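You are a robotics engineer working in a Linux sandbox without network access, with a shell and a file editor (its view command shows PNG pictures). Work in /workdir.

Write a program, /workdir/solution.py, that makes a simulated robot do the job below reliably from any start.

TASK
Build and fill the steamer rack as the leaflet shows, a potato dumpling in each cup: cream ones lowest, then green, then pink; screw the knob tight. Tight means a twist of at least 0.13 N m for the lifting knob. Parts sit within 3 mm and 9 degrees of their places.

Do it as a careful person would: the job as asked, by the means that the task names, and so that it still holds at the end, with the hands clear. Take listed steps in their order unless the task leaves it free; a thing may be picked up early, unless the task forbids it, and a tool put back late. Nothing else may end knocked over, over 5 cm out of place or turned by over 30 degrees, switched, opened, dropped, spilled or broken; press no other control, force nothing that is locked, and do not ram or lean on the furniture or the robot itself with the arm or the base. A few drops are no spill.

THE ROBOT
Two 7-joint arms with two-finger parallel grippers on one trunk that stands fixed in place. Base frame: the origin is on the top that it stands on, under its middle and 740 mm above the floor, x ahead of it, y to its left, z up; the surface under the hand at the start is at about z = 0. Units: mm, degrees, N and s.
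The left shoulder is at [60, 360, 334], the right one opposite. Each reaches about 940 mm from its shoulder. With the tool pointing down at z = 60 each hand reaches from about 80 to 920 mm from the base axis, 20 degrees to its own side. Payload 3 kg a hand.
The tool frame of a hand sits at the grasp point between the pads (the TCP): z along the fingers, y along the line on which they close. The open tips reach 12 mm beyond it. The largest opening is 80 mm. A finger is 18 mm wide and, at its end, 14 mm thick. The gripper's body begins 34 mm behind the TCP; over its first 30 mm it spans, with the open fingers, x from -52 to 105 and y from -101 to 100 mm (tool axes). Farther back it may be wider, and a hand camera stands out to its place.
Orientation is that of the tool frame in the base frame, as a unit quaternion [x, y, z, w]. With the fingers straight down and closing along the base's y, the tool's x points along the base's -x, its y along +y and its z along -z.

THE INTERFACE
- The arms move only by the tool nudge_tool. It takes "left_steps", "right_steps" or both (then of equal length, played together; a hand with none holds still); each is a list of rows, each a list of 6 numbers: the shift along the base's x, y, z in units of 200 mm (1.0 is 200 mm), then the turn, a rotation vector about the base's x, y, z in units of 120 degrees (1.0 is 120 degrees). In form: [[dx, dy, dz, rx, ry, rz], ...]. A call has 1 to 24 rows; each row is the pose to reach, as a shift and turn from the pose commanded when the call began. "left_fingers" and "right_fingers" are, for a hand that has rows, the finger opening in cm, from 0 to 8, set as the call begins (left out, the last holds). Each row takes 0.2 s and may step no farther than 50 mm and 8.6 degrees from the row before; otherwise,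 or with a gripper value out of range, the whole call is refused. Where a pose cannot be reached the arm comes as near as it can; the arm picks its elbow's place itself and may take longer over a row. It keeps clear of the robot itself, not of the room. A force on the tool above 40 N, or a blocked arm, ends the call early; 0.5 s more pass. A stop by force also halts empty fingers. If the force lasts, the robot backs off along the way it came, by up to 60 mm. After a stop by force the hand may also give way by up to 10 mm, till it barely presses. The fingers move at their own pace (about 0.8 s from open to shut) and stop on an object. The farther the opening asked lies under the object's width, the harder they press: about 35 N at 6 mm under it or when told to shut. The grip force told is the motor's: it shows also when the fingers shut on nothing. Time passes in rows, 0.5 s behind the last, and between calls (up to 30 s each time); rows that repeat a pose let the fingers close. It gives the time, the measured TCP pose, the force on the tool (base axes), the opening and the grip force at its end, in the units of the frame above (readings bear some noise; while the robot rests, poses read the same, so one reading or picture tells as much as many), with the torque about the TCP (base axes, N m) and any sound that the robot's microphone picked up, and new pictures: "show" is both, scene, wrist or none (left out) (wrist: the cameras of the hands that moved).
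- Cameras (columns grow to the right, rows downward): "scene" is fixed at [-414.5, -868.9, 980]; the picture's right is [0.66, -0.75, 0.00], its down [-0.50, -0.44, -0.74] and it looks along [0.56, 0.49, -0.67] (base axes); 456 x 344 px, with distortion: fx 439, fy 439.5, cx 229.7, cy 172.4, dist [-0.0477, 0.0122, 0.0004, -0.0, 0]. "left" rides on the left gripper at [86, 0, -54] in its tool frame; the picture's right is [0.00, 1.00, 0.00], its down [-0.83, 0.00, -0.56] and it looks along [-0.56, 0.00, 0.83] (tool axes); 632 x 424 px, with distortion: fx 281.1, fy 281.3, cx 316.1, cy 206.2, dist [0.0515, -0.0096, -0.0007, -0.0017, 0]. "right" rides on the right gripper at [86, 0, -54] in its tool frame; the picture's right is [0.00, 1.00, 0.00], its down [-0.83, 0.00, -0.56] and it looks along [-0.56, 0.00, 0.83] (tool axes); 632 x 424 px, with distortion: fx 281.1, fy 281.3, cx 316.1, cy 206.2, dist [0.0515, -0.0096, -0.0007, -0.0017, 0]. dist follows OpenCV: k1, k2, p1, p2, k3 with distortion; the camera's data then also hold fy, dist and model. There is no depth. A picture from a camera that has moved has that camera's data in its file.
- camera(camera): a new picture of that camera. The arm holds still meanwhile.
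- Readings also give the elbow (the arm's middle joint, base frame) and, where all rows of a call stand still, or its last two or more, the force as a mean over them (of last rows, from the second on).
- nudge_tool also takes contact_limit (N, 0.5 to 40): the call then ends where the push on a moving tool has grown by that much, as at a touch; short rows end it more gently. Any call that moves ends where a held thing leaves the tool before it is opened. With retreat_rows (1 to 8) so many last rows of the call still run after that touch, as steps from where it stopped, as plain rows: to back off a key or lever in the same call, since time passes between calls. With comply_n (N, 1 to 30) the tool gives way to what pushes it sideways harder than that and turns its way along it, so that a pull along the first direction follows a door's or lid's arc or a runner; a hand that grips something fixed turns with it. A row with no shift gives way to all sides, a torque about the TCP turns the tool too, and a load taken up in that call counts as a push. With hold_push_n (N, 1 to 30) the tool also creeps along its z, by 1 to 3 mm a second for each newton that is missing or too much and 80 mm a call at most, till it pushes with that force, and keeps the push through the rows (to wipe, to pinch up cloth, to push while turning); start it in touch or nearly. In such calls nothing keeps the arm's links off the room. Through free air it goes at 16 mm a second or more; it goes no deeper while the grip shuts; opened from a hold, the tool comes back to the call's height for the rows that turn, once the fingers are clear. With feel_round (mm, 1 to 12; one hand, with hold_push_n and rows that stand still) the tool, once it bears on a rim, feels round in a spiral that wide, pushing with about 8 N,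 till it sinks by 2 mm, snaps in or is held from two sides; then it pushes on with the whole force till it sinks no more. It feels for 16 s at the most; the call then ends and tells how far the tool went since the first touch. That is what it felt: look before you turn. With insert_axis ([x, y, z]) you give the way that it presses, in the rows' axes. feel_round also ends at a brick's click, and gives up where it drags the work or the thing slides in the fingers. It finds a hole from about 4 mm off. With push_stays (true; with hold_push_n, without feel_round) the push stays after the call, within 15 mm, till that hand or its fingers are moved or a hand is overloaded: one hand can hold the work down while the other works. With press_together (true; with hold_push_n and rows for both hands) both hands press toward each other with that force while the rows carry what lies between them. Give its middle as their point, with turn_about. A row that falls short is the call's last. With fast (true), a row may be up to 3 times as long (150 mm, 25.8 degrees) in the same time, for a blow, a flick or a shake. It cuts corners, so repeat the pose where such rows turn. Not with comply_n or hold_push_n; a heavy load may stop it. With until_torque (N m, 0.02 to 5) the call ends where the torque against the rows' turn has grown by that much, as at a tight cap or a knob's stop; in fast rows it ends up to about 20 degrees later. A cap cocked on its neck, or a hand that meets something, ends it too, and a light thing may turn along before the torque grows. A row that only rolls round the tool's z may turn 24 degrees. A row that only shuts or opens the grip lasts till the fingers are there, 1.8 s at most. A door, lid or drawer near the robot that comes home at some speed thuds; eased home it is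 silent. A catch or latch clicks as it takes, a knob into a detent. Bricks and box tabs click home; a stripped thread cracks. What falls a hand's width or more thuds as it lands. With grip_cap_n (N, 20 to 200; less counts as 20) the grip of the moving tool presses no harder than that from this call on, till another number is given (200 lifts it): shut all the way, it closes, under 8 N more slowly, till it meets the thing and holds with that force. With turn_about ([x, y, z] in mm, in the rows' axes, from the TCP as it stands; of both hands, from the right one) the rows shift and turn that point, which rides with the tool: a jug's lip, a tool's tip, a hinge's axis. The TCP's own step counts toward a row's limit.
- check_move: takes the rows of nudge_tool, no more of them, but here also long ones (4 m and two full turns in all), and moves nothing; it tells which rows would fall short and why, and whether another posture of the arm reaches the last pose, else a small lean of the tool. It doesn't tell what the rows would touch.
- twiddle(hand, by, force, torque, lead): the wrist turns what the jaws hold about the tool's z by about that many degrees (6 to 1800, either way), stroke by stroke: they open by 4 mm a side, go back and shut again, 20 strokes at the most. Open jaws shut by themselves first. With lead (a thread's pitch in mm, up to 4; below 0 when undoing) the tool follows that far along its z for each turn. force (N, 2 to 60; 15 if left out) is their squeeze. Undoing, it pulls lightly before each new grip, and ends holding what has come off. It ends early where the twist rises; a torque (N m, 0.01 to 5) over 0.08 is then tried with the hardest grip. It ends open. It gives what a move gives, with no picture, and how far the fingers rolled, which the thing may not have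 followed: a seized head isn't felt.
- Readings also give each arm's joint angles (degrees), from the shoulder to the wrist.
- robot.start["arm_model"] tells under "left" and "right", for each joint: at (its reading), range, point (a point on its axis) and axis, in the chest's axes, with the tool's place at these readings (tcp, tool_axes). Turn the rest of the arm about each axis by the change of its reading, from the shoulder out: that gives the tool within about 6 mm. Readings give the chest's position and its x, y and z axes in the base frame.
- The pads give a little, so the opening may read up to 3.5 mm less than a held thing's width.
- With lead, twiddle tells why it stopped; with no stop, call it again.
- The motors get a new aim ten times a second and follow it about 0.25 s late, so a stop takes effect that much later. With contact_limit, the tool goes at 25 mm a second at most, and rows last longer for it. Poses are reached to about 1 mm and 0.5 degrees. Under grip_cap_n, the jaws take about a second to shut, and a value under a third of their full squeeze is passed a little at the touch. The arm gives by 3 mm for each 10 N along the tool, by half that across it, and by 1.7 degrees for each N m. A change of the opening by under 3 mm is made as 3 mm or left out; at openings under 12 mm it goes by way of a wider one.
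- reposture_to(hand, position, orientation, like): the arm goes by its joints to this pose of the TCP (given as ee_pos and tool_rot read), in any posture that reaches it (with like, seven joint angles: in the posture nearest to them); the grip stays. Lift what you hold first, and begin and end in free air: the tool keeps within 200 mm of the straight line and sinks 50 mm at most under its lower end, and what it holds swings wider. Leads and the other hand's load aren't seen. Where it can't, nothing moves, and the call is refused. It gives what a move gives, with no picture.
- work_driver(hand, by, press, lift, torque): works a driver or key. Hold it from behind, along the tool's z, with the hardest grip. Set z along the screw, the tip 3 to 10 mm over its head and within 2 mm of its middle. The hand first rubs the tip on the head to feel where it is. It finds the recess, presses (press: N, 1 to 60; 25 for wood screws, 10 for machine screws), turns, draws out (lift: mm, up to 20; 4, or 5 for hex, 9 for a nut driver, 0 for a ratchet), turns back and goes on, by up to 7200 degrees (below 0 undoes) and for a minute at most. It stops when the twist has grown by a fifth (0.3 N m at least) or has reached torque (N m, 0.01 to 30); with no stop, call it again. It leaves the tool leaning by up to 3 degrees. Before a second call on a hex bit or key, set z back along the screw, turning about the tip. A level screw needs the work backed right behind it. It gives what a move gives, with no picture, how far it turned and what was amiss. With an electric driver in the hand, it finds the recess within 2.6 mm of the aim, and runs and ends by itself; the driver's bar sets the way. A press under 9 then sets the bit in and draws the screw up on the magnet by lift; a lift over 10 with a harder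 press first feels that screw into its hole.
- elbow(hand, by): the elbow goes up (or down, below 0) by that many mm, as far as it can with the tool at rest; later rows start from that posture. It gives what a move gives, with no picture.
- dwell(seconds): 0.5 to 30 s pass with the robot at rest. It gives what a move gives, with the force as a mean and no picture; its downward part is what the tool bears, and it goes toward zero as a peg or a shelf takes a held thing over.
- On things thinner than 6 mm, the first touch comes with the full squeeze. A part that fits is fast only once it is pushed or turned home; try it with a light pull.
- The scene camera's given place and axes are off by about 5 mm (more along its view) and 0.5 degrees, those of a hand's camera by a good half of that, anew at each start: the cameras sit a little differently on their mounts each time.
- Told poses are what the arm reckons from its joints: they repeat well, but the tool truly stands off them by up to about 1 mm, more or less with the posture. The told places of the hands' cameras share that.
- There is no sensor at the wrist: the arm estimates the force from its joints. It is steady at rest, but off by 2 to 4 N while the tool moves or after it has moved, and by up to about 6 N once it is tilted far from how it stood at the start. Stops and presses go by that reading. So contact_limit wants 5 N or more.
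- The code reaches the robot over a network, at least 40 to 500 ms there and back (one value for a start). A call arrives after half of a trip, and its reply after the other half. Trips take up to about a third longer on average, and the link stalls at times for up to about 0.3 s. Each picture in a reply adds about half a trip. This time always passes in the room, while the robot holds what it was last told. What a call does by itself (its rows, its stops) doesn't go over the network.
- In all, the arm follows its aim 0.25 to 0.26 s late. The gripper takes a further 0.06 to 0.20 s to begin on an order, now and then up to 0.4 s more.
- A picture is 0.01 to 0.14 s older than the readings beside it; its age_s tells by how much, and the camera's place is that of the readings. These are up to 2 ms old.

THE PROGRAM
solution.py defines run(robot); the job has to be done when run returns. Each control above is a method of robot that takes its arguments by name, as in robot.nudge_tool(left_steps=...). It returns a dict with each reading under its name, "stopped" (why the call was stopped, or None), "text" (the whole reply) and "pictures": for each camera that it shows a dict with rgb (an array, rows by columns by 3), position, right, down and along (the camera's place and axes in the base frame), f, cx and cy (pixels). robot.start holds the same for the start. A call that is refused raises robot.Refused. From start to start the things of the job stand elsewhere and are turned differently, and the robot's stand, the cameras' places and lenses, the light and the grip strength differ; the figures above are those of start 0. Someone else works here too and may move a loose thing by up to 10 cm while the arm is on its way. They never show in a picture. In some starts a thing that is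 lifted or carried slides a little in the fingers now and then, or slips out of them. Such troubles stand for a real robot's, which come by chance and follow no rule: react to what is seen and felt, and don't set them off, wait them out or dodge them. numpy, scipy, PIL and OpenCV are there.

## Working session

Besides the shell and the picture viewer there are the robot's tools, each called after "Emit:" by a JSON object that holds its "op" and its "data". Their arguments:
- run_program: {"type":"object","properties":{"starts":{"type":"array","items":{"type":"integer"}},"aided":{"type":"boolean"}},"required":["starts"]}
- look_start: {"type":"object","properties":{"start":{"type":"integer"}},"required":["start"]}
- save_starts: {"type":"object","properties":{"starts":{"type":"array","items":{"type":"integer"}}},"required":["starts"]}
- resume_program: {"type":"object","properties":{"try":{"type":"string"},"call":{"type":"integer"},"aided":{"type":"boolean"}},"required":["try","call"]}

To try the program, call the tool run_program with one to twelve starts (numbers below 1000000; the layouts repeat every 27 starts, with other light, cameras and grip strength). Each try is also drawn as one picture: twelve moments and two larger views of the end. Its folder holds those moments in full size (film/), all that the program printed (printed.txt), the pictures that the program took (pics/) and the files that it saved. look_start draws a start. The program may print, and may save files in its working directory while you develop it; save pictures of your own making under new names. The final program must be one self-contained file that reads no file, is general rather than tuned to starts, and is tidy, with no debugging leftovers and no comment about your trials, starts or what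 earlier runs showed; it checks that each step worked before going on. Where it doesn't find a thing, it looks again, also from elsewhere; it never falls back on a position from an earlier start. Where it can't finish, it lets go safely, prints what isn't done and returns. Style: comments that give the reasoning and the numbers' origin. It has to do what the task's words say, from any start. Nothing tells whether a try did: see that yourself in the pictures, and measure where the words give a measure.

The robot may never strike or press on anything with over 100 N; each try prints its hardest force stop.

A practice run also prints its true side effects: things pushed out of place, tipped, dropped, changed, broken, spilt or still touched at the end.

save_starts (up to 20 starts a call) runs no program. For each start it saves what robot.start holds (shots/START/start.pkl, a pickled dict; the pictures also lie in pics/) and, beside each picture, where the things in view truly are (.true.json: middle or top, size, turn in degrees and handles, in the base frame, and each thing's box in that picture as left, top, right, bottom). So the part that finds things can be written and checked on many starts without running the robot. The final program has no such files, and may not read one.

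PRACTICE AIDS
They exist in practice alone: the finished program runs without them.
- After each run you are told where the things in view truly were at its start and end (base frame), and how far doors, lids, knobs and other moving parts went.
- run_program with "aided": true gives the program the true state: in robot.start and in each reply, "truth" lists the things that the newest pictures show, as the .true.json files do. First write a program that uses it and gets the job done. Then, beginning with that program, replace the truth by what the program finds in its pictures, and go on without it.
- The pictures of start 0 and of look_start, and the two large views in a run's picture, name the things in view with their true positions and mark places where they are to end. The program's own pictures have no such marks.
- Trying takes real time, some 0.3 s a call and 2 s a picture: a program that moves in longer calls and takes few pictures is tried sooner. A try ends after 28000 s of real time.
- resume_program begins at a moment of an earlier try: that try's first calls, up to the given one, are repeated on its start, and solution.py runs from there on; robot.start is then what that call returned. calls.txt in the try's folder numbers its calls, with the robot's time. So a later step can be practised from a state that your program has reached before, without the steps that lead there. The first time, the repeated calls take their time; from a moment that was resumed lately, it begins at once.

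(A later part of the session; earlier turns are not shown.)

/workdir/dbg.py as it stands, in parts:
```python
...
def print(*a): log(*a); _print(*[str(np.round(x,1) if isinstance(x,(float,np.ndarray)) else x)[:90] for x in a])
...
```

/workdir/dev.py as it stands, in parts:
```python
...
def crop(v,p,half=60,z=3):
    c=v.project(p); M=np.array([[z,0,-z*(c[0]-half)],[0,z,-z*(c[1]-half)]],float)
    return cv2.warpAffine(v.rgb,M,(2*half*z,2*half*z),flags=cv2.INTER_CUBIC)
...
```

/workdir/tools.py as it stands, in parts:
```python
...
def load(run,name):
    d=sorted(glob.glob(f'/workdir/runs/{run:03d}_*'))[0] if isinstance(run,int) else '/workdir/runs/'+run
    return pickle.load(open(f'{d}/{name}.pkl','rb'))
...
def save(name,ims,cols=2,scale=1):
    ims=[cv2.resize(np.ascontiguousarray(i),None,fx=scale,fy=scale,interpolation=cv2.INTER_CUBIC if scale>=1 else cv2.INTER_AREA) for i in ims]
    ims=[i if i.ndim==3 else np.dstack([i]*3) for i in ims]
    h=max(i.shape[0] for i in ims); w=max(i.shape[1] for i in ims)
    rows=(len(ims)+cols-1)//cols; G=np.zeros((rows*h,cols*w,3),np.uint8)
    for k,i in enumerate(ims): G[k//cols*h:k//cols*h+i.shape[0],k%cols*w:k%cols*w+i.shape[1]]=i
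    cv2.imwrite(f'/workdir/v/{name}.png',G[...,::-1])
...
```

Emit:
{"op": "run_program", "data": {"starts": [325,326,327,328,329,330,331,332,333,334,335,336]}}

```text
start 325: the program ran to its end; ended at 1828 s after 1090 calls; force stops 0; side effects: none; picture: runs/090_start325/film.png
truly, at the start (base frame, mm): steamer foot middle [320.0, -204.0, 94.0], turned -89.0 degrees; plain dumpling middle [238.0, -621.0, 25.0], turned -79.0 degrees; plain dumpling middle [379.0, -592.0, 25.0], turned -79.0 degrees; plain dumpling middle [308.0, -606.0, 25.0], turned -79.0 degrees; plain dumpling middle [211.0, -487.0, 25.0], turned -79.0 degrees; steamer tray middle [265.0, -30.0, 9.0], turned -88.0 degrees; spacer tube middle [206.0, -159.0, 14.0], turned -71.0 degrees; spinach dumpling middle [365.0, -526.0, 25.0], turned -79.0 degrees; spinach dumpling middle [339.0, -392.0, 25.0], turned -79.0 degrees; spinach dumpling middle [224.0, -554.0, 25.0], turned -79.0 degrees; spinach dumpling middle [295.0, -540.0, 25.0], turned -79.0 degrees; steamer tray middle [458.0, -23.0, 9.0], turned -98.0 degrees; spacer tube middle [193.0, -208.0, 14.0], turned -89.0 degrees; beet dumpling middle [282.0, -473.0, 25.0], turned -79.0 degrees; beet dumpling middle [352.0, -459.0, 25.0], turned -79.0 degrees; beet dumpling middle [198.0, -421.0, 25.0], turned -79.0 degrees
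truly, at the end (base frame, mm): steamer foot middle [362.0, -172.0, 94.0], turned -58.0 degrees; plain dumpling middle [351.0, -218.0, 41.0], turned -114.0 degrees; steamer tray middle [362.0, -172.0, 33.0], turned -58.0 degrees; spinach dumpling middle [316.0, -161.0, 87.0], turned 4.0 degrees; spinach dumpling middle [352.0, -218.0, 87.0], turned -96.0 degrees; steamer tray middle [362.0, -172.0, 79.0], turned -148.0 degrees; beet dumpling middle [408.0, -183.0, 133.0], turned -34.0 degrees; beet dumpling middle [350.0, -219.0, 133.0], turned -137.0 degrees; beet dumpling middle [316.0, -162.0, 133.0], turned 52.0 degrees; steamer tray middle [361.0, -172.0, 125.0], turned -58.0 degrees; drip cover middle [362.0, -172.0, 169.0], turned -149.0 degrees; lifting knob middle [362.0, -172.0, 190.0], turned -145.0 degrees; steamer leaflet middle [685.0, -243.0, 133.0], turned -91.0 degrees
Looking again: a move was cut short: stopped in row 14 (right hand): the held thing left the tool; the commanded pose is now the measured one
Looking again: a move was cut short: stopped in row 12 (right hand): the held thing left the tool; the commanded pose is now the measured one
Looking again: a move was cut short: stopped in row 6 (right hand): the held thing left the tool; the commanded pose is now the measured one
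Looking again: the tube is not where it was
Looking again: the tube is not where it was

start 326: the program ran to its end; ended at 1462 s after 844 calls; force stops 0; side effects: none; picture: runs/090_start326/film.png
truly, at the start (base frame, mm): steamer foot middle [348.0, -232.0, 94.0], turned -95.0 degrees; plain dumpling middle [224.0, -610.0, 25.0], turned -89.0 degrees; plain dumpling middle [368.0, -606.0, 25.0], turned -89.0 degrees; plain dumpling middle [296.0, -608.0, 25.0], turned -89.0 degrees; plain dumpling middle [221.0, -474.0, 25.0], turned -89.0 degrees; steamer tray middle [244.0, -24.0, 9.0], turned -81.0 degrees; spacer tube middle [181.0, -142.0, 14.0], turned -81.0 degrees; spinach dumpling middle [366.0, -538.0, 25.0], turned -89.0 degrees; spinach dumpling middle [363.0, -402.0, 25.0], turned -89.0 degrees; spinach dumpling middle [223.0, -542.0, 25.0], turned -89.0 degrees; spinach dumpling middle [295.0, -540.0, 25.0], turned -89.0 degrees; steamer tray middle [449.0, -19.0, 9.0], turned -103.0 degrees; spacer tube middle [225.0, -168.0, 14.0], turned -110.0 degrees; beet dumpling middle [293.0, -472.0, 25.0], turned -89.0 degrees; beet dumpling middle [365.0, -470.0, 25.0], turned -89.0 degrees; beet dumpling middle [220.0, -406.0, 25.0], turned -89.0 degrees
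truly, at the end (base frame, mm): steamer tray middle [395.0, -217.0, 79.0], turned -67.0 degrees; steamer tray middle [395.0, -216.0, 33.0], turned -157.0 degrees; beet dumpling middle [413.0, -172.0, 133.0], turned -38.0 degrees; beet dumpling middle [352.0, -199.0, 133.0], turned 19.0 degrees; steamer tray middle [396.0, -216.0, 125.0], turned -67.0 degrees; drip cover middle [395.0, -217.0, 169.0], turned -156.0 degrees; lifting knob middle [395.0, -217.0, 190.0], turned -155.0 degrees; steamer leaflet middle [692.0, -177.0, 133.0], turned -83.0 degrees
Looking again: the cream dumpling is not where it was

start 327: the program ran to its end; ended at 1786 s after 1063 calls; force stops 0; side effects: none; picture: runs/090_start327/film.png
truly, at the start (base frame, mm): steamer foot middle [379.0, -217.0, 94.0], turned -109.0 degrees; plain dumpling middle [255.0, -604.0, 25.0], turned -72.0 degrees; plain dumpling middle [392.0, -561.0, 25.0], turned -72.0 degrees; plain dumpling middle [324.0, -583.0, 25.0], turned -72.0 degrees; plain dumpling middle [214.0, -475.0, 25.0], turned -72.0 degrees; steamer tray middle [269.0, -16.0, 9.0], turned -88.0 degrees; spacer tube middle [175.0, -142.0, 14.0], turned -94.0 degrees; spinach dumpling middle [372.0, -496.0, 25.0], turned -72.0 degrees; spinach dumpling middle [330.0, -366.0, 25.0], turned -72.0 degrees; spinach dumpling middle [235.0, -540.0, 25.0], turned -72.0 degrees; spinach dumpling middle [303.0, -518.0, 25.0], turned -72.0 degrees; steamer tray middle [463.0, -27.0, 9.0], turned -95.0 degrees; spacer tube middle [245.0, -140.0, 14.0], turned -121.0 degrees; beet dumpling middle [282.0, -453.0, 25.0], turned -72.0 degrees; beet dumpling middle [351.0, -431.0, 25.0], turned -72.0 degrees; beet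 dumpling middle [193.0, -410.0, 25.0], turned -72.0 degrees
truly, at the end (base frame, mm): steamer foot middle [405.0, -213.0, 94.0], turned -67.0 degrees; plain dumpling middle [386.0, -256.0, 41.0], turned -122.0 degrees; steamer tray middle [405.0, -213.0, 79.0], turned -67.0 degrees; spinach dumpling middle [362.0, -196.0, 87.0], turned 12.0 degrees; spinach dumpling middle [389.0, -257.0, 87.0], turned -106.0 degrees; steamer tray middle [405.0, -213.0, 33.0], turned -158.0 degrees; beet dumpling middle [362.0, -196.0, 133.0], turned 35.0 degrees; beet dumpling middle [388.0, -257.0, 133.0], turned -128.0 degrees; beet dumpling middle [449.0, -231.0, 133.0], turned -87.0 degrees; steamer tray middle [406.0, -213.0, 125.0], turned -67.0 degrees; drip cover middle [406.0, -213.0, 169.0], turned -157.0 degrees; lifting knob middle [405.0, -213.0, 190.0], turned 118.0 degrees; steamer leaflet middle [713.0, -262.0, 133.0], turned -91.0 degrees
Looking again: the knob is not where it seemed to be
Looking again: a move was cut short: stopped in row 5 (right hand): the held thing left the tool; the commanded pose is now the measured one
Looking again: a move was cut short: stopped in row 5 (right hand): the held thing left the tool; the commanded pose is now the measured one

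start 328: the program ran to its end; ended at 1443 s after 802 calls; force stops 0; side effects: none; picture: runs/090_start328/film.png
truly, at the start (base frame, mm): steamer foot middle [338.0, -215.0, 94.0], turned -77.0 degrees; plain dumpling middle [261.0, -599.0, 25.0], turned -76.0 degrees; plain dumpling middle [400.0, -563.0, 25.0], turned -76.0 degrees; plain dumpling middle [331.0, -581.0, 25.0], turned -76.0 degrees; plain dumpling middle [227.0, -467.0, 25.0], turned -76.0 degrees; steamer tray middle [275.0, -20.0, 9.0], turned -82.0 degrees; spacer tube middle [180.0, -158.0, 14.0], turned -94.0 degrees; spinach dumpling middle [383.0, -497.0, 25.0], turned -76.0 degrees; spinach dumpling middle [349.0, -366.0, 25.0], turned -76.0 degrees; spinach dumpling middle [244.0, -533.0, 25.0], turned -76.0 degrees; spinach dumpling middle [314.0, -515.0, 25.0], turned -76.0 degrees; steamer tray middle [465.0, -17.0, 9.0], turned -100.0 degrees; spacer tube middle [223.0, -156.0, 14.0], turned -100.0 degrees; beet dumpling middle [297.0, -449.0, 25.0], turned -76.0 degrees; beet dumpling middle [366.0, -431.0, 25.0], turned -76.0 degrees; beet dumpling middle [210.0, -402.0, 25.0], turned -76.0 degrees
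truly, at the end (base frame, mm): steamer foot middle [388.0, -201.0, 94.0], turned -64.0 degrees; plain dumpling middle [372.0, -245.0, 41.0], turned -125.0 degrees; plain dumpling middle [342.0, -187.0, 41.0], turned 43.0 degrees; plain dumpling middle [431.0, -217.0, 41.0], turned -27.0 degrees; steamer tray middle [388.0, -200.0, 79.0], turned -153.0 degrees; spinach dumpling middle [342.0, -186.0, 87.0], turned 0.0 degrees; spinach dumpling middle [373.0, -245.0, 87.0], turned -106.0 degrees; spinach dumpling middle [433.0, -215.0, 87.0], turned -58.0 degrees; steamer tray middle [387.0, -201.0, 33.0], turned -153.0 degrees; beet dumpling middle [432.0, -216.0, 133.0], turned -41.0 degrees; beet dumpling middle [374.0, -246.0, 133.0], turned -142.0 degrees; beet dumpling middle [344.0, -187.0, 133.0], turned 47.0 degrees; steamer tray middle [388.0, -201.0, 125.0], turned -63.0 degrees; drip cover middle [387.0, -201.0, 169.0], turned -153.0 degrees; lifting knob middle [388.0, -201.0, 190.0], turned 151.0 degrees; steamer leaflet middle [698.0, -146.0, 133.0], turned -88.0 degrees

start 329: the program ran to its end; ended at 1876 s after 892 calls; force stops 0; side effects: none; picture: runs/090_start329/film.png
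truly, at the start (base frame, mm): steamer foot middle [328.0, -199.0, 94.0], turned -88.0 degrees; plain dumpling middle [230.0, -583.0, 25.0], turned -92.0 degrees; plain dumpling middle [374.0, -589.0, 25.0], turned -92.0 degrees; plain dumpling middle [302.0, -586.0, 25.0], turned -92.0 degrees; plain dumpling middle [235.0, -448.0, 25.0], turned -92.0 degrees; steamer tray middle [257.0, -28.0, 9.0], turned -86.0 degrees; spinach dumpling middle [376.0, -521.0, 25.0], turned -92.0 degrees; spinach dumpling middle [382.0, -385.0, 25.0], turned -92.0 degrees; spinach dumpling middle [232.0, -516.0, 25.0], turned -92.0 degrees; spinach dumpling middle [304.0, -518.0, 25.0], turned -92.0 degrees; steamer tray middle [460.0, -10.0, 9.0], turned -104.0 degrees; beet dumpling middle [307.0, -450.0, 25.0], turned -92.0 degrees; beet dumpling middle [379.0, -453.0, 25.0], turned -92.0 degrees; beet dumpling middle [238.0, -380.0, 25.0], turned -92.0 degrees; beet dumpling middle [310.0, -382.0, 25.0], turned -92.0 degrees; steamer tray middle [164.0, 177.0, 9.0], turned -76.0 degrees
truly, at the end (base frame, mm): steamer tray middle [371.0, -188.0, 33.0], turned -61.0 degrees; steamer tray middle [371.0, -189.0, 79.0], turned -151.0 degrees; beet dumpling middle [357.0, -234.0, 133.0], turned -151.0 degrees; steamer tray middle [371.0, -189.0, 125.0], turned -61.0 degrees; drip cover middle [370.0, -189.0, 169.0], turned -152.0 degrees; lifting knob middle [371.0, -188.0, 190.0], turned -130.0 degrees; steamer leaflet middle [668.0, -265.0, 133.0], turned -91.0 degrees

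start 330: the program ran to its end; ended at 1414 s after 815 calls; force stops 0; side effects: none; picture: runs/090_start330/film.png
truly, at the start (base frame, mm): steamer foot middle [337.0, -196.0, 94.0], turned -83.0 degrees; plain dumpling middle [272.0, -618.0, 25.0], turned -71.0 degrees; plain dumpling middle [409.0, -571.0, 25.0], turned -71.0 degrees; plain dumpling middle [341.0, -595.0, 25.0], turned -71.0 degrees; plain dumpling middle [228.0, -489.0, 25.0], turned -71.0 degrees; steamer tray middle [257.0, -20.0, 9.0], turned -88.0 degrees; spinach dumpling middle [387.0, -507.0, 25.0], turned -71.0 degrees; spinach dumpling middle [342.0, -378.0, 25.0], turned -71.0 degrees; spinach dumpling middle [250.0, -554.0, 25.0], turned -71.0 degrees; spinach dumpling middle [318.0, -530.0, 25.0], turned -71.0 degrees; steamer tray middle [460.0, -10.0, 9.0], turned -104.0 degrees; spacer tube middle [206.0, -215.0, 14.0], turned -94.0 degrees; beet dumpling middle [296.0, -466.0, 25.0], turned -71.0 degrees; beet dumpling middle [364.0, -443.0, 25.0], turned -71.0 degrees; beet dumpling middle [206.0, -425.0, 25.0], turned -71.0 degrees; beet dumpling middle [274.0, -402.0, 25.0], turned -71.0 degrees
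truly, at the end (base frame, mm): steamer foot middle [370.0, -190.0, 94.0], turned -61.0 degrees; plain dumpling middle [356.0, -234.0, 41.0], turned -115.0 degrees; steamer tray middle [371.0, -190.0, 79.0], turned -151.0 degrees; spinach dumpling middle [357.0, -235.0, 87.0], turned -109.0 degrees; steamer tray middle [370.0, -189.0, 33.0], turned -151.0 degrees; beet dumpling middle [357.0, -235.0, 133.0], turned -137.0 degrees; beet dumpling middle [326.0, -176.0, 133.0], turned 53.0 degrees; steamer tray middle [370.0, -190.0, 125.0], turned -61.0 degrees; drip cover middle [370.0, -190.0, 169.0], turned -150.0 degrees; lifting knob middle [370.0, -190.0, 190.0], turned -145.0 degrees; steamer leaflet middle [689.0, -179.0, 133.0], turned -85.0 degrees
Looking again: the knob is not where it seemed to be

start 331: the program ran to its end; ended at 1570 s after 824 calls; force stops 1, the hardest at 40 N; side effects: none; picture: runs/090_start331/film.png
truly, at the start (base frame, mm): steamer foot middle [393.0, -225.0, 94.0], turned -108.0 degrees; plain dumpling middle [223.0, -590.0, 25.0], turned -101.0 degrees; plain dumpling middle [365.0, -617.0, 25.0], turned -101.0 degrees; plain dumpling middle [294.0, -603.0, 25.0], turned -101.0 degrees; plain dumpling middle [249.0, -456.0, 25.0], turned -101.0 degrees; steamer tray middle [267.0, -36.0, 9.0], turned -89.0 degrees; spacer tube middle [273.0, -258.0, 14.0], turned -66.0 degrees; spinach dumpling middle [378.0, -550.0, 25.0], turned -101.0 degrees; spinach dumpling middle [404.0, -417.0, 25.0], turned -101.0 degrees; spinach dumpling middle [236.0, -523.0, 25.0], turned -101.0 degrees; spinach dumpling middle [307.0, -537.0, 25.0], turned -101.0 degrees; steamer tray middle [455.0, -20.0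, 9.0], turned -103.0 degrees; spacer tube middle [221.0, -159.0, 14.0], turned -110.0 degrees; beet dumpling middle [320.0, -470.0, 25.0], turned -101.0 degrees; beet dumpling middle [391.0, -484.0, 25.0], turned -101.0 degrees; beet dumpling middle [262.0, -389.0, 25.0], turned -101.0 degrees
truly, at the end (base frame, mm): steamer foot middle [438.0, -193.0, 94.0], turned -70.0 degrees; plain dumpling middle [418.0, -236.0, 41.0], turned -155.0 degrees; plain dumpling middle [395.0, -174.0, 41.0], turned 39.0 degrees; steamer tray middle [438.0, -194.0, 79.0], turned -160.0 degrees; spinach dumpling middle [417.0, -236.0, 87.0], turned -159.0 degrees; spinach dumpling middle [396.0, -173.0, 87.0], turned 3.0 degrees; steamer tray middle [438.0, -194.0, 33.0], turned -160.0 degrees; beet dumpling middle [418.0, -237.0, 133.0], turned -154.0 degrees; beet dumpling middle [481.0, -214.0, 133.0], turned -98.0 degrees; beet dumpling middle [396.0, -174.0, 133.0], turned 1.0 degrees; steamer tray middle [438.0, -194.0, 125.0], turned -70.0 degrees; drip cover middle [438.0, -194.0, 169.0], turned -70.0 degrees; lifting knob middle [438.0, -193.0, 190.0], turned -98.0 degrees; steamer leaflet middle [683.0, -137.0, 133.0], turned -89.0 degrees
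Looking again: a move was cut short: stopped in row 12 (right hand): the force on the tool passed its limit at 40 N (the readings are from after the stop); the commanded pose is now the measured one

start 332: the program ran to its end; ended at 1527 s after 831 calls; force stops 0; side effects: none; picture: runs/090_start332/film.png
truly, at the start (base frame, mm): steamer foot middle [343.0, -200.0, 94.0], turned -98.0 degrees; plain dumpling middle [202.0, -554.0, 25.0], turned -110.0 degrees; plain dumpling middle [338.0, -602.0, 25.0], turned -110.0 degrees; plain dumpling middle [270.0, -578.0, 25.0], turned -110.0 degrees; plain dumpling middle [248.0, -426.0, 25.0], turned -110.0 degrees; steamer tray middle [275.0, -20.0, 9.0], turned -82.0 degrees; spacer tube middle [191.0, -141.0, 14.0], turned -116.0 degrees; spinach dumpling middle [361.0, -538.0, 25.0], turned -110.0 degrees; spinach dumpling middle [407.0, -410.0, 25.0], turned -110.0 degrees; spinach dumpling middle [225.0, -490.0, 25.0], turned -110.0 degrees; spinach dumpling middle [293.0, -514.0, 25.0], turned -110.0 degrees; steamer tray middle [460.0, -10.0, 9.0], turned -104.0 degrees; spacer tube middle [192.0, -207.0, 14.0], turned -99.0 degrees; beet dumpling middle [316.0, -450.0, 25.0], turned -110.0 degrees; beet dumpling middle [384.0, -474.0, 25.0], turned -110.0 degrees; beet dumpling middle [271.0, -362.0, 25.0], turned -110.0 degrees
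truly, at the end (base frame, mm): steamer tray middle [351.0, -178.0, 79.0], turned -148.0 degrees; steamer tray middle [351.0, -179.0, 125.0], turned -59.0 degrees; drip cover middle [351.0, -179.0, 169.0], turned -148.0 degrees; lifting knob middle [351.0, -178.0, 190.0], turned -142.0 degrees; steamer leaflet middle [677.0, -180.0, 133.0], turned -89.0 degrees

start 333: the program ran to its end; ended at 1858 s after 981 calls; force stops 0; side effects: none; picture: runs/090_start333/film.png
truly, at the start (base frame, mm): steamer foot middle [333.0, -230.0, 94.0], turned -89.0 degrees; plain dumpling middle [226.0, -611.0, 25.0], turned -94.0 degrees; plain dumpling middle [370.0, -621.0, 25.0], turned -94.0 degrees; plain dumpling middle [298.0, -616.0, 25.0], turned -94.0 degrees; plain dumpling middle [236.0, -475.0, 25.0], turned -94.0 degrees; steamer tray middle [253.0, -17.0, 9.0], turned -93.0 degrees; spacer tube middle [232.0, -129.0, 14.0], turned -82.0 degrees; spinach dumpling middle [375.0, -554.0, 25.0], turned -94.0 degrees; spinach dumpling middle [385.0, -418.0, 25.0], turned -94.0 degrees; spinach dumpling middle [231.0, -543.0, 25.0], turned -94.0 degrees; spinach dumpling middle [303.0, -548.0, 25.0], turned -94.0 degrees; steamer tray middle [474.0, -19.0, 9.0], turned -103.0 degrees; spacer tube middle [183.0, -179.0, 14.0], turned -102.0 degrees; beet dumpling middle [308.0, -481.0, 25.0], turned -94.0 degrees; beet dumpling middle [380.0, -486.0, 25.0], turned -94.0 degrees; beet dumpling middle [241.0, -407.0, 25.0], turned -94.0 degrees
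truly, at the end (base frame, mm): steamer foot middle [396.0, -219.0, 94.0], turned -67.0 degrees; plain dumpling middle [352.0, -201.0, 41.0], turned 43.0 degrees; steamer tray middle [396.0, -219.0, 79.0], turned -157.0 degrees; spinach dumpling middle [351.0, -202.0, 87.0], turned 9.0 degrees; steamer tray middle [396.0, -219.0, 33.0], turned -157.0 degrees; beet dumpling middle [378.0, -263.0, 133.0], turned -50.0 degrees; beet dumpling middle [352.0, -203.0, 133.0], turned 40.0 degrees; steamer tray middle [396.0, -219.0, 125.0], turned -67.0 degrees; drip cover middle [396.0, -219.0, 169.0], turned -67.0 degrees; lifting knob middle [396.0, -219.0, 190.0], turned -162.0 degrees; steamer leaflet middle [692.0, -225.0, 133.0], turned -93.0 degrees
Looking again: the rack has been moved
Looking again: a move was cut short: stopped in row 4 (right hand): the held thing left the tool; the commanded pose is now the measured one
Looking again: the pink dumpling is not in the fingers as it was

start 334: the program ran to its end; ended at 1370 s after 795 calls; force stops 0; side effects: none; picture: runs/090_start334/film.png
truly, at the start (base frame, mm): steamer foot middle [396.0, -215.0, 94.0], turned -102.0 degrees; plain dumpling middle [406.0, -564.0, 25.0], turned -72.0 degrees; plain dumpling middle [338.0, -587.0, 25.0], turned -72.0 degrees; plain dumpling middle [227.0, -480.0, 25.0], turned -72.0 degrees; steamer tray middle [261.0, -19.0, 9.0], turned -95.0 degrees; spacer tube middle [181.0, -221.0, 14.0], turned -92.0 degrees; spinach dumpling middle [385.0, -499.0, 25.0], turned -72.0 degrees; spinach dumpling middle [342.0, -370.0, 25.0], turned -72.0 degrees; spinach dumpling middle [317.0, -522.0, 25.0], turned -72.0 degrees; steamer tray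 middle [474.0, -21.0, 9.0], turned -106.0 degrees; spacer tube middle [238.0, -151.0, 14.0], turned -76.0 degrees; beet dumpling middle [295.0, -458.0, 25.0], turned -72.0 degrees; beet dumpling middle [364.0, -435.0, 25.0], turned -72.0 degrees; beet dumpling middle [205.0, -416.0, 25.0], turned -72.0 degrees; beet dumpling middle [274.0, -393.0, 25.0], turned -72.0 degrees; steamer tray middle [245.0, 176.0, 9.0], turned -72.0 degrees
truly, at the end (base frame, mm): steamer foot middle [388.0, -201.0, 94.0], turned -66.0 degrees; plain dumpling middle [345.0, -185.0, 41.0], turned 46.0 degrees; steamer tray middle [388.0, -201.0, 79.0], turned -156.0 degrees; spinach dumpling middle [345.0, -184.0, 87.0], turned 9.0 degrees; steamer tray middle [389.0, -201.0, 33.0], turned -156.0 degrees; beet dumpling middle [404.0, -157.0, 133.0], turned -22.0 degrees; beet dumpling middle [344.0, -184.0, 133.0], turned 46.0 degrees; steamer tray middle [388.0, -201.0, 125.0], turned -66.0 degrees; drip cover middle [388.0, -202.0, 169.0], turned -66.0 degrees; lifting knob middle [388.0, -201.0, 190.0], turned 167.0 degrees; steamer leaflet middle [706.0, -188.0, 133.0], turned -88.0 degrees
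Looking again: a move was cut short: out of reach

start 335: the program ran to its end; ended at 1515 s after 824 calls; force stops 0; side effects: none; picture: runs/090_start335/film.png
truly, at the start (base frame, mm): steamer foot middle [333.0, -199.0, 94.0], turned -94.0 degrees; plain dumpling middle [241.0, -617.0, 25.0], turned -89.0 degrees; plain dumpling middle [385.0, -615.0, 25.0], turned -89.0 degrees; plain dumpling middle [313.0, -616.0, 25.0], turned -89.0 degrees; plain dumpling middle [239.0, -481.0, 25.0], turned -89.0 degrees; steamer tray middle [257.0, -21.0, 9.0], turned -87.0 degrees; spinach dumpling middle [384.0, -547.0, 25.0], turned -89.0 degrees; spinach dumpling middle [383.0, -411.0, 25.0], turned -89.0 degrees; spinach dumpling middle [240.0, -549.0, 25.0], turned -89.0 degrees; spinach dumpling middle [312.0, -548.0, 25.0], turned -89.0 degrees; steamer tray middle [454.0, -18.0, 9.0], turned -94.0 degrees; beet dumpling middle [311.0, -480.0, 25.0], turned -89.0 degrees; beet dumpling middle [383.0, -479.0, 25.0], turned -89.0 degrees; beet dumpling middle [239.0, -413.0, 25.0], turned -89.0 degrees; beet dumpling middle [311.0, -412.0, 25.0], turned -89.0 degrees; spacer tube middle [223.0, -308.0, 14.0], turned -124.0 degrees
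truly, at the end (base frame, mm): steamer foot middle [362.0, -192.0, 94.0], turned -61.0 degrees; plain dumpling middle [348.0, -237.0, 41.0], turned -133.0 degrees; steamer tray middle [362.0, -192.0, 79.0], turned -151.0 degrees; spinach dumpling middle [317.0, -179.0, 87.0], turned 6.0 degrees; spinach dumpling middle [349.0, -236.0, 87.0], turned -137.0 degrees; steamer tray middle [362.0, -192.0, 33.0], turned -151.0 degrees; beet dumpling middle [318.0, -179.0, 133.0], turned 22.0 degrees; beet dumpling middle [349.0, -236.0, 133.0], turned -137.0 degrees; steamer tray middle [362.0, -192.0, 125.0], turned -61.0 degrees; drip cover middle [362.0, -192.0, 169.0], turned -59.0 degrees; lifting knob middle [362.0, -192.0, 190.0], turned -131.0 degrees; steamer leaflet middle [689.0, -290.0, 133.0], turned -90.0 degrees

start 336: the program ran to its end; ended at 1421 s after 827 calls; force stops 0; side effects: none; picture: runs/090_start336/film.png
truly, at the start (base frame, mm): steamer foot middle [378.0, -217.0, 94.0], turned -78.0 degrees; plain dumpling middle [227.0, -615.0, 25.0], turned -85.0 degrees; plain dumpling middle [370.0, -601.0, 25.0], turned -85.0 degrees; plain dumpling middle [299.0, -608.0, 25.0], turned -85.0 degrees; plain dumpling middle [214.0, -479.0, 25.0], turned -85.0 degrees; steamer tray middle [276.0, -30.0, 9.0], turned -84.0 degrees; spacer tube middle [244.0, -160.0, 14.0], turned -81.0 degrees; spinach dumpling middle [364.0, -533.0, 25.0], turned -85.0 degrees; spinach dumpling middle [351.0, -398.0, 25.0], turned -85.0 degrees; spinach dumpling middle [220.0, -547.0, 25.0], turned -85.0 degrees; spinach dumpling middle [292.0, -540.0, 25.0], turned -85.0 degrees; steamer tray middle [491.0, -21.0, 9.0], turned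 -102.0 degrees; spacer tube middle [188.0, -165.0, 14.0], turned -98.0 degrees; beet dumpling middle [286.0, -472.0, 25.0], turned -85.0 degrees; beet dumpling middle [357.0, -465.0, 25.0], turned -85.0 degrees; beet dumpling middle [279.0, -405.0, 25.0], turned -85.0 degrees
truly, at the end (base frame, mm): steamer foot middle [389.0, -199.0, 94.0], turned -64.0 degrees; steamer tray middle [389.0, -200.0, 79.0], turned -154.0 degrees; steamer tray middle [389.0, -199.0, 125.0], turned -64.0 degrees; drip cover middle [390.0, -199.0, 169.0], turned -63.0 degrees; lifting knob middle [389.0, -199.0, 190.0], turned -170.0 degrees; steamer leaflet middle [703.0, -110.0, 133.0], turned -92.0 degrees
Looking again: the knob is not where it seemed to be
```

```bash
cd /workdir && md5sum solution.py final_090.py && ls runs/090_start325 && ls runs/090_start325/film | head -20 && for s in 325 326 327 328 329 330 331 332 333 334 335 336; do echo "$s: $(grep -c . runs/090_start$s/printed.txt) lines; not done: $(grep -ci 'not done' runs/090_start$s/printed.txt)"; done
```

```text
13cce3ea5ab7033e9ffacf5805bd0fd8  solution.py
13cce3ea5ab7033e9ffacf5805bd0fd8  final_090.py
calls.txt
film
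film.png
pics
printed.txt
solution.py
00_0s.png
01_53s.png
02_105s.png
03_170s.png
04_271s.png
05_423s.png
06_647s.png
07_801s.png
08_987s.png
09_1220s.png
10_1504s.png
11_1828s.png
325: 5 lines; not done: 0
326: 1 lines; not done: 0
327: 3 lines; not done: 0
328: 0 lines; not done: 0
329: 0 lines; not done: 0
330: 1 lines; not done: 0
331: 1 lines; not done: 0
332: 0 lines; not done: 0
333: 3 lines; not done: 0
334: 1 lines; not done: 0
335: 0 lines; not done: 0
336: 1 lines; not done: 0
```

View /workdir/runs/090_start325/film.png

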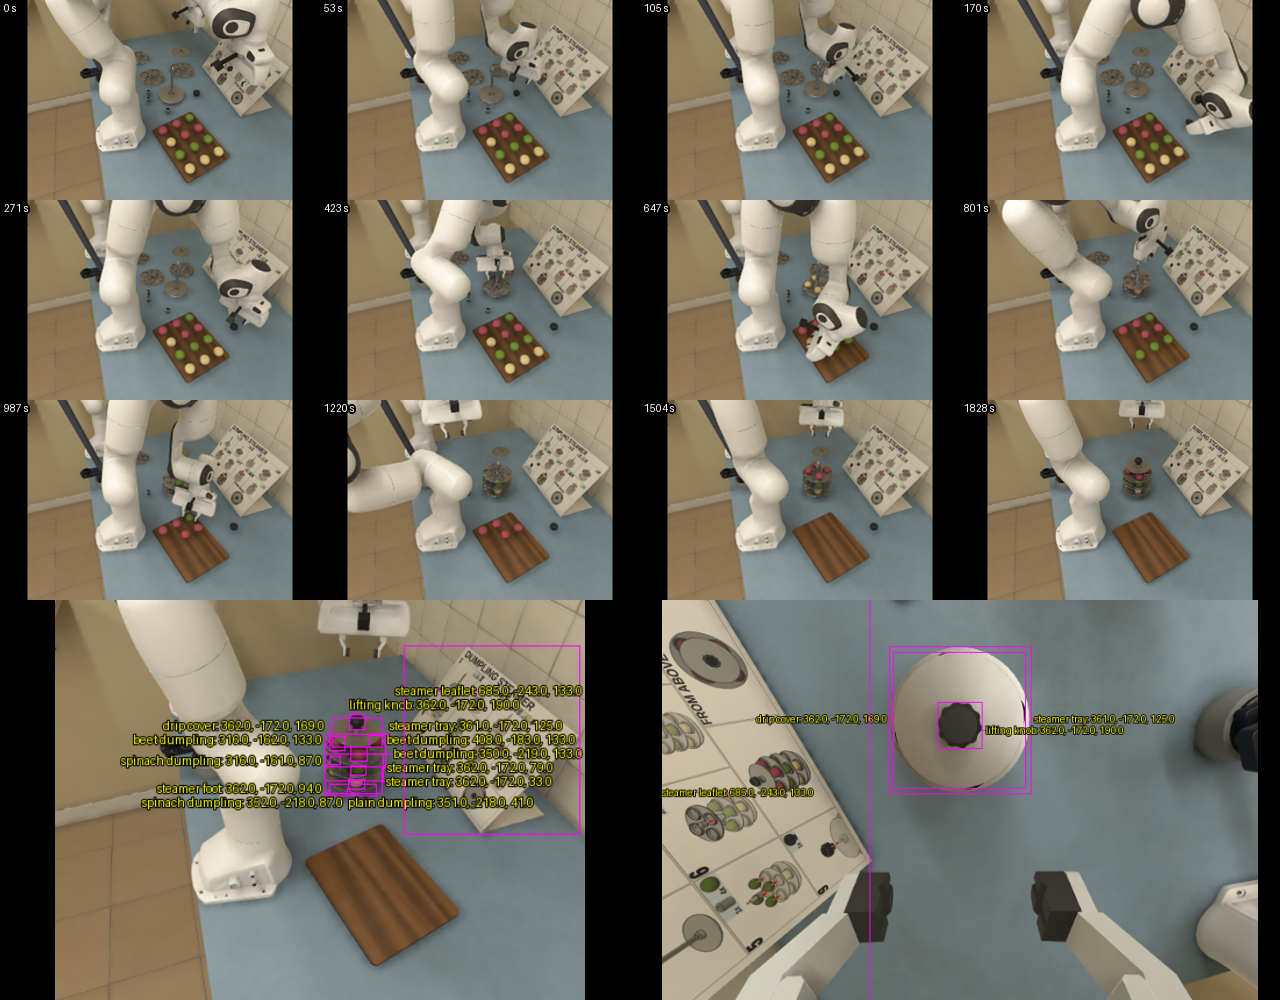

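```bash
cd /workdir && python3 - <<'E'
from PIL import Image, ImageDraw
import glob
ims=[]
for s in range(325,337):
    f=sorted(glob.glob(f'runs/090_start{s}/film/*.png'))[-1]
    im=Image.open(f).convert('RGB')
    print(s,f,im.size)
    w,h=im.size
    im=im.crop((int(w*.27),int(h*.1),int(w*.9),int(h*.95))).resize((400,408),Image.LANCZOS)
    ImageDraw.Draw(im).text((5,5),str(s),fill=(255,255,0))
    ims.append(im)
sheet=Image.new('RGB',(1600,1224))
for i,im in enumerate(ims): sheet.paste(im,((i%4)*400,(i//4)*408))
sheet.save('v/ends090.png')
E
tail -12 runs/090_start325/calls.txt | cut -c1-260; grep -n -E "held thing|40 N|out of reach" runs/090_start3{25,27,31,33,34}/calls.txt | cut -c1-300 | head -20
```

```text
325 runs/090_start325/film/11_1828s.png (640, 400)
326 runs/090_start326/film/11_1462s.png (640, 400)
327 runs/090_start327/film/11_1786s.png (640, 400)
328 runs/090_start328/film/11_1443s.png (640, 400)
329 runs/090_start329/film/11_1876s.png (640, 400)
330 runs/090_start330/film/11_1414s.png (640, 400)
331 runs/090_start331/film/11_1570s.png (640, 400)
332 runs/090_start332/film/11_1527s.png (640, 400)
333 runs/090_start333/film/11_1858s.png (640, 400)
334 runs/090_start334/film/11_1370s.png (640, 400)
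335 runs/090_start335/film/11_1515s.png (640, 400)
336 runs/090_start336/film/11_1421s.png (640, 400)
1079 1776.2 s nudge_tool
1080 1777.4 s nudge_tool
1081 1778.5 s nudge_tool
1082 1779.7 s nudge_tool
1083 1780.9 s nudge_tool
1084 1808.9 s twiddle
1085 1821.7 s twiddle
1086 1821.8 s check_move
1087 1824.6 s nudge_tool
1088 1824.6 s camera
1089 1824.8 s check_move
1090 1828.0 s nudge_tool
```

View /workdir/v/ends090.png

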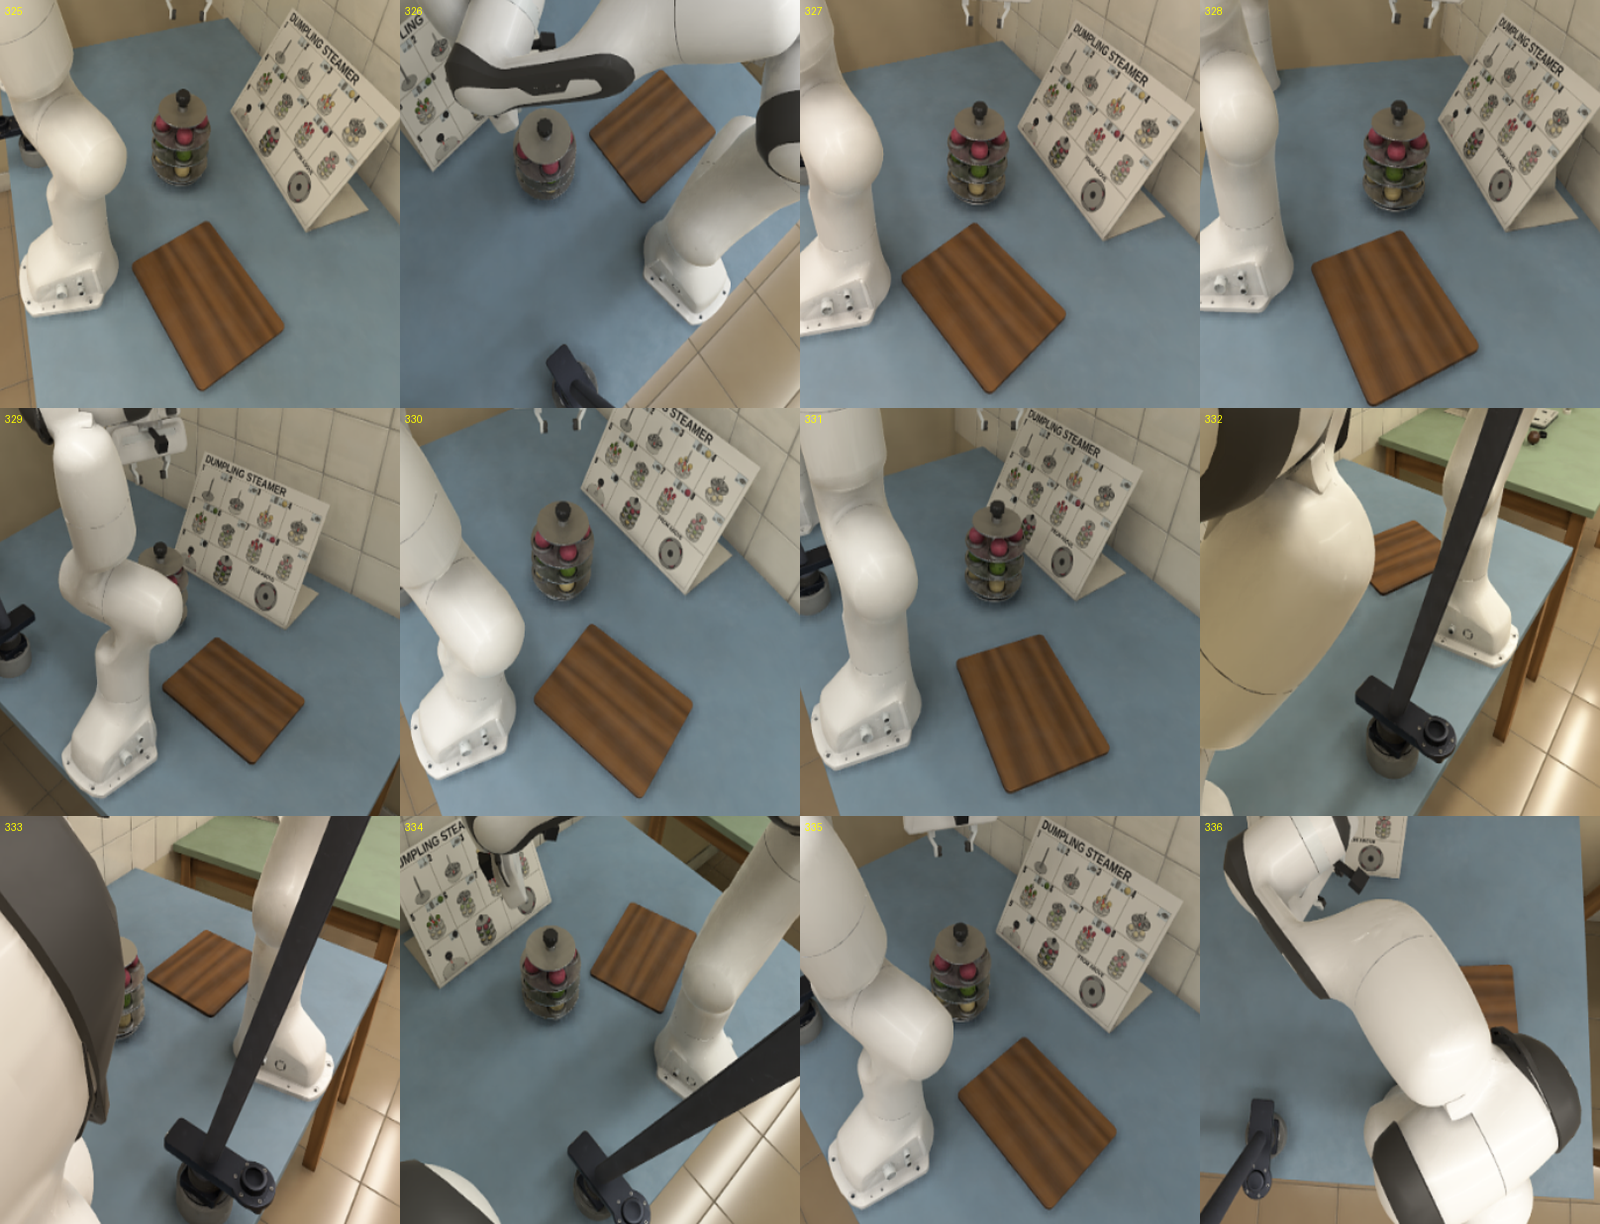

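```bash
cd /workdir && awk '{print NF}' runs/090_start331/calls.txt | sort | uniq -c; awk 'NF>4' runs/090_start331/calls.txt | cut -c1-220 | head; ls runs/090_start331/pics | head -6; ls runs/090_start331/pics/*.png | wc -l; ls runs/090_start331/film; for s in 325 327 333 334; do echo $s; awk 'NF>4' runs/090_start$s/calls.txt | cut -c1-160 | head -8; done
```

```text
    824 4
000_left.json
000_left.png
000_right.json
000_right.png
000_scene.json
000_scene.png
176
00_0s.png
01_53s.png
02_90s.png
03_150s.png
04_248s.png
05_348s.png
06_537s.png
07_701s.png
08_864s.png
09_1064s.png
10_1246s.png
11_1570s.png
325
327
333
334
```

```bash
cd /workdir && sed -n '/^class Job/,$p' solution.py | grep -n "def " | head -80; grep -n "def screw" -A62 solution.py | head -120
```

```text
2:    def __init__(self, robot):
16:    def room(self, without=(), growth=0.0, rims=True):
30:    def travel(self, goal, onward=0.0):
34:    def is_stray(self, thing):
41:    def discs(self):
45:    def on_disc(self, thing):
48:    def loose(self, kind):
54:    def doubt(self, at):
57:    def unseen(self, kind):
60:    def open_to(self, opening):
65:    def let_go(self):
71:    def survey(self):
93:    def search_discs(self):
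113:    def take_stock(self, views):
161:    def add_lumps(self, views, least):
171:    def views_of(self, thing):
199:    def inspect(self, thing):
223:    def calibrate(self):
238:    def best_look(self, poses):
244:    def eye_at(self, point, pitch, distance=0.0):
248:    def find_post(self):
270:    def find_rack(self, view):
278:    def look_down_on_rack(self):
292:    def stand_rack(self, shut_in=()):
300:        def blocked(spot):
303:        def merit(spot):
339:    def plan_part(self, thing, grips, room=None):
351:    def plan_regrip(self, thing, room=None):
374:    def measure(self, view, thing):
406:    def hover(self, thing, plan):
423:    def take(self, thing, grip):
445:    def line_up(self, grip, height=16):
450:    def pinch(self, thing, grip):
461:    def wedge(self, dumpling, grip):
488:    def take_part(self, kind):
492:        def rank(thing):
501:    def still_holds(self):
508:    def check_hold(self, view):
541:    def gets_shut_in(self, thing):
550:    def awkward_thing(self):
564:    def easiest(self, things):
567:    def free(self, thing):
579:    def drag(self, tray):
604:    def move_aside(self, thing):
616:    def free_place(self):
637:    def set_aside(self):
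655:    def lowest_on_post(self, poses):
666:    def thread(self, kind):
673:        def over(z):
676:        def underside():
712:    def tray_lies_at(self, seat):
722:    def square_up(self):
748:    def is_seated(self, kind):
765:    def add_part(self, kind):
780:    def plan_dumpling(self, colour):
813:    def plan_grip(self, dumpling, pitch):
820:    def find_cup(self, view, cup):
830:    def at_cup(self, middle, held, yaws, pitch):
837:    def sits_well(self, cup):
853:    def count_cups(self, view):
874:    def look_past_dumpling(self):
882:    def set_in_cup(self, cup, place):
901:    def add_dumpling(self, colour):
914:    def look_at_knob(self):
919:    def find_lid(self, view):
926:    def add_knob(self):
931:        def entered():
950:    def tighten(self):
980:    def prepare(self):
991:    def step(self):
1013:    def free_hand(self):
1020:    def recover(self):
1038:    def work(self):
1060:    def withdraw(self):
1075:def run(robot):
```

```bash
cd /workdir && sed -n '/    def add_knob/,$p' solution.py; ls runs/090_start331/pics/*.png | xargs -n1 basename | tr '\n' ' ' | cut -c1-700; echo; python3 -c "
import json;d=json.load(open('runs/090_start331/pics/'+sorted(__import__('os').listdir('runs/090_start331/pics'))[20].replace('.png','.json')));print(list(d)[:20])"
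```

```text
    def add_knob(self):
        """Sets the knob on the stud, which enters it by 7 mm before the thread begins.
        It is let go halfway, since from in the thread it would jolt the dumplings."""
        hand, top = self.hand, at_height(self.rack.post, POST_TOP)

        def entered():
            return POST_TOP - hand.point(self.hold.at)[2]

        self.take_part("knob")
        self.travel(best_of(self.hold.poses(top + 20 * UP, np.arange(0, 360, 10.0)), self.room(),
                            HAND_BODY, 20)[0], 28)
        view = hand.look()
        self.check_hold(view)
        self.find_lid(view)
        hand.go(lifted(hand.pose, -14), stride=5, contact_limit=10)
        hand.centre(self.hold.at, top + 3 * UP, 0.4)
        hand.feel_down(4.3 - entered())
        if entered() < 2.5:
            hand.nudge([hand.pose] * 3, hold_push_n=6, feel_round=4)
        if entered() < 2.5:
            raise Trouble("the knob does not go over the stud")
        self.let_go()
        self.rack.parts.append("knob")

    def tighten(self):
        """Screws the knob down, with the hand's axis on the post's so as not to drag the rack."""
        hand, rack = self.hand, self.rack
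        gap = self.look_at_knob()
        if gap is None:
            rack.parts.remove("knob")
            raise Trouble("the knob is not on the stud")
        yaw = bearing(rack.post - SHOULDER) + 30
        self.open_to(GRIPS["knob"][0])
        self.travel(pose(at_height(rack.post, POST_TOP + KNOB_H + 20), yaw, 0), 40)
        for twist in TWISTS:
            rack.post = self.find_lid(hand.look())
            grip = at_height(rack.post, KNOB_SEAT + max(gap, 0) + 20)
            hand.go(pose(grip, yaw, 0), stride=12, contact_limit=10)
            hand.centre(TCP, grip, 0.4)
            reply = hand.note(self.robot.twiddle(hand=hand.side, by=1000, force=20, torque=twist,
                                                 lead=THREAD_PITCH))
            gap -= reply["fingers rolled"] / 360 * THREAD_PITCH
            stop = reply["stopped"] or ""
            if stop:
                break
        if "twist" in stop and gap < 1.5:
            hand.note(self.robot.twiddle(hand=hand.side, by=20, force=20, torque=LAST_TWIST))
        gap = self.look_at_knob()
        if "twist" not in stop or gap is None or gap > 1.5:
            raise Trouble("the knob has not come tight on its seat")
        rack.tight = True

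    # ------------------------------------------------------------ the whole

    def prepare(self):
        # The left hand starts over the work; it is not needed and waits out of the way.
        self.left.go(pose([380, 480, 500], 0, 0))
        views = self.survey()
        self.calibrate()
        for view in views:
            view.remount(self.hand.mount)
        self.take_stock(views)
        self.find_post()
        self.ready = True

    def step(self):
        rack, kind = self.rack, self.rack.next
        self.hand.unwind(self.room())
        for thing in [t for t in self.things if t.axis is None or t.kind == kind == "knob"]:
            # What stays missing may lie under something, and come to light later.
            if not self.inspect(thing) and self.unseen(thing.kind) > 0 and self.doubt(thing.at) < 2:
                raise Trouble(f"the {name_of(thing.kind)} is not where it seemed to be")
        # Once begun, the rack is moved only if it stands far off or the work does not get on.
        leeway = 1.5 if rack.parts and self.troubles < 2 else 1
        if kind in ("tray", "tube", *COLOURS) and not rack.stands_well(leeway):
            self.stand_rack()
        elif awkward := self.awkward_thing():
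            self.free(awkward)
        elif kind in COLOURS:
            self.add_dumpling(kind)
        elif kind == "knob":
            self.add_knob()
        elif kind == "twist":
            self.tighten()
        else:
            self.add_part(kind)

    def free_hand(self):
        """Sets down what the hand still holds; a part that is round the post would jam
        if pulled, and is left to slide down."""
        if self.hold and not self.threaded and self.still_holds():
            self.set_aside()
        self.let_go()

    def recover(self):
        """Frees the hand and looks at everything anew."""
        rack = self.rack
        self.shunned += [] if self.goal is None else [self.goal]
        self.hand.unfold(self.room())
        self.rack_in_doubt = True
        self.free_hand()
        view = self.look_down_on_rack()
        self.rack_in_doubt = False
        if "knob" not in rack.parts:
            self.find_post()
        # A part that left the fingers over the post may have found its seat all the same.
        if rack.next in STACK and self.is_seated(rack.next):
            rack.parts.append(rack.next)
        elif rack.parts and "lid" not in rack.parts:
            self.count_cups(view)
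        self.survey()

    def work(self):
        """Does step after step, 22 if all goes well; gives up after twelve troubles with one."""
        setbacks = []
        for _ in range(100):
            stage = len(self.rack.parts), len(self.rack.filled)
            if self.rack.next is None or setbacks.count(stage) >= 12:
                return
            try:
                if not self.ready:
                    self.prepare()
                elif self.troubles:
                    self.recover()
                self.goal = None
                if self.rack.next:
                    self.step()
                self.troubles = 0
            # A fit to a picture that shows nothing of use ends in a ValueError.
            except (Trouble, self.robot.Refused, ValueError) as trouble:
                print("Looking again:", trouble)
                self.troubles += 1
                setbacks.append(stage)

    def withdraw(self):
        hand = self.hand
        try:
            self.free_hand()
            if self.rack.post is not None:
                self.travel(self.eye_at(at_height(self.rack.post, 420), -20))
        except (Trouble, self.robot.Refused):
            # What is still held is lowered till it rests on something.
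            for _ in range(10 if self.hold else 0):
                if hand.shift(np.outer(range(1, 21), -2 * UP), contact_limit=6):
                    break
            self.let_go()
            hand.follow([lifted(hand.pose, 100)])


def run(robot):
    job = Job(robot)
    job.work()
    job.withdraw()
    if job.rack.next:
        print("Not done: the leaflet's steps from the", name_of(job.rack.next), "on.")
000_left.png 000_right.png 000_scene.png 005_right.png 008_right.png 013_right.png 018_right.png 022_right.png 026_right.png 030_right.png 034_right.png 037_right.png 043_right.png 050_right.png 054_right.png 059_right.png 074_right.png 078_right.png 081_right.png 085_right.png 088_right.png 092_right.png 095_right.png 099_right.png 102_right.png 109_right.png 115_right.png 118_right.png 124_right.png 131_right.png 135_right.png 156_right.png 160_right.png 165_right.png 170_right.png 173_right.png 176_right.png 181_right.png 186_right.png 191_right.png 196_right.png 199_right.png 207_right.png 214_right.png 220_right.png 225_right.png 231_right.png 234_right.png 245_right.png 253_right.png 2

['position', 'right', 'down', 'along', 'f', 'cx', 'cy', 'fy', 'dist', 'model', 'age_s']
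```

```bash
cd /workdir && python3 - <<'E'
from PIL import Image, ImageDraw
import glob, json, numpy as np, os
# Find the recovery in 331: a survey in the middle of the run shows as a run of high views.
for s in (331,):
    fs=sorted(glob.glob(f'runs/090_start{s}/pics/*_right.json'), key=lambda f:int(os.path.basename(f).split('_')[0]))
    print(' '.join(f"{os.path.basename(f).split('_')[0]}:{int(json.load(open(f))['position'][2])}" for f in fs))
E
```

```text
000:403 005:425 008:423 013:424 018:190 022:173 026:190 030:272 034:272 037:271 043:132 050:148 054:181 059:279 074:399 078:399 081:272 085:271 088:271 092:329 095:424 099:423 102:423 109:132 115:131 118:182 124:132 131:147 135:181 156:156 160:132 165:132 170:272 173:271 176:272 181:153 186:153 191:156 196:319 199:298 207:289 214:329 220:151 225:153 231:316 234:295 245:286 253:264 259:150 269:153 274:311 276:169 283:178 288:151 299:153 303:310 305:169 312:179 316:159 326:162 330:319 332:177 339:187 342:151 353:154 357:311 359:169 371:179 374:399 377:158 381:159 386:158 391:159 394:271 397:272 400:271 405:153 411:155 416:317 419:298 422:289 429:330 435:153 440:156 445:318 448:297 455:288 461:291 465:151 477:154 481:311 483:215 489:224 492:151 505:153 508:310 510:214 517:225 521:151 531:154 535:310 537:215 543:225 548:159 558:162 562:317 564:224 570:233 573:399 576:204 581:205 586:204 590:205 593:272 596:271 599:271 604:153 608:153 615:156 620:318 623:298 633:289 639:329 644:153 650:156 654:318 657:298 659:288 665:317 669:151 680:154 683:310 685:261 691:272 694:150 705:154 709:310 711:262 717:271 720:151 730:154 734:311 736:260 743:270 748:159 758:162 762:319 764:270 770:279 773:400 776:250 780:251 785:251 790:251 793:278 796:278 799:277 804:145 809:149 814:311 817:291 819:282 825:335 828:155 832:131 837:132 842:107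 847:110 851:283 859:260 863:291 867:252 879:249 885:259
```

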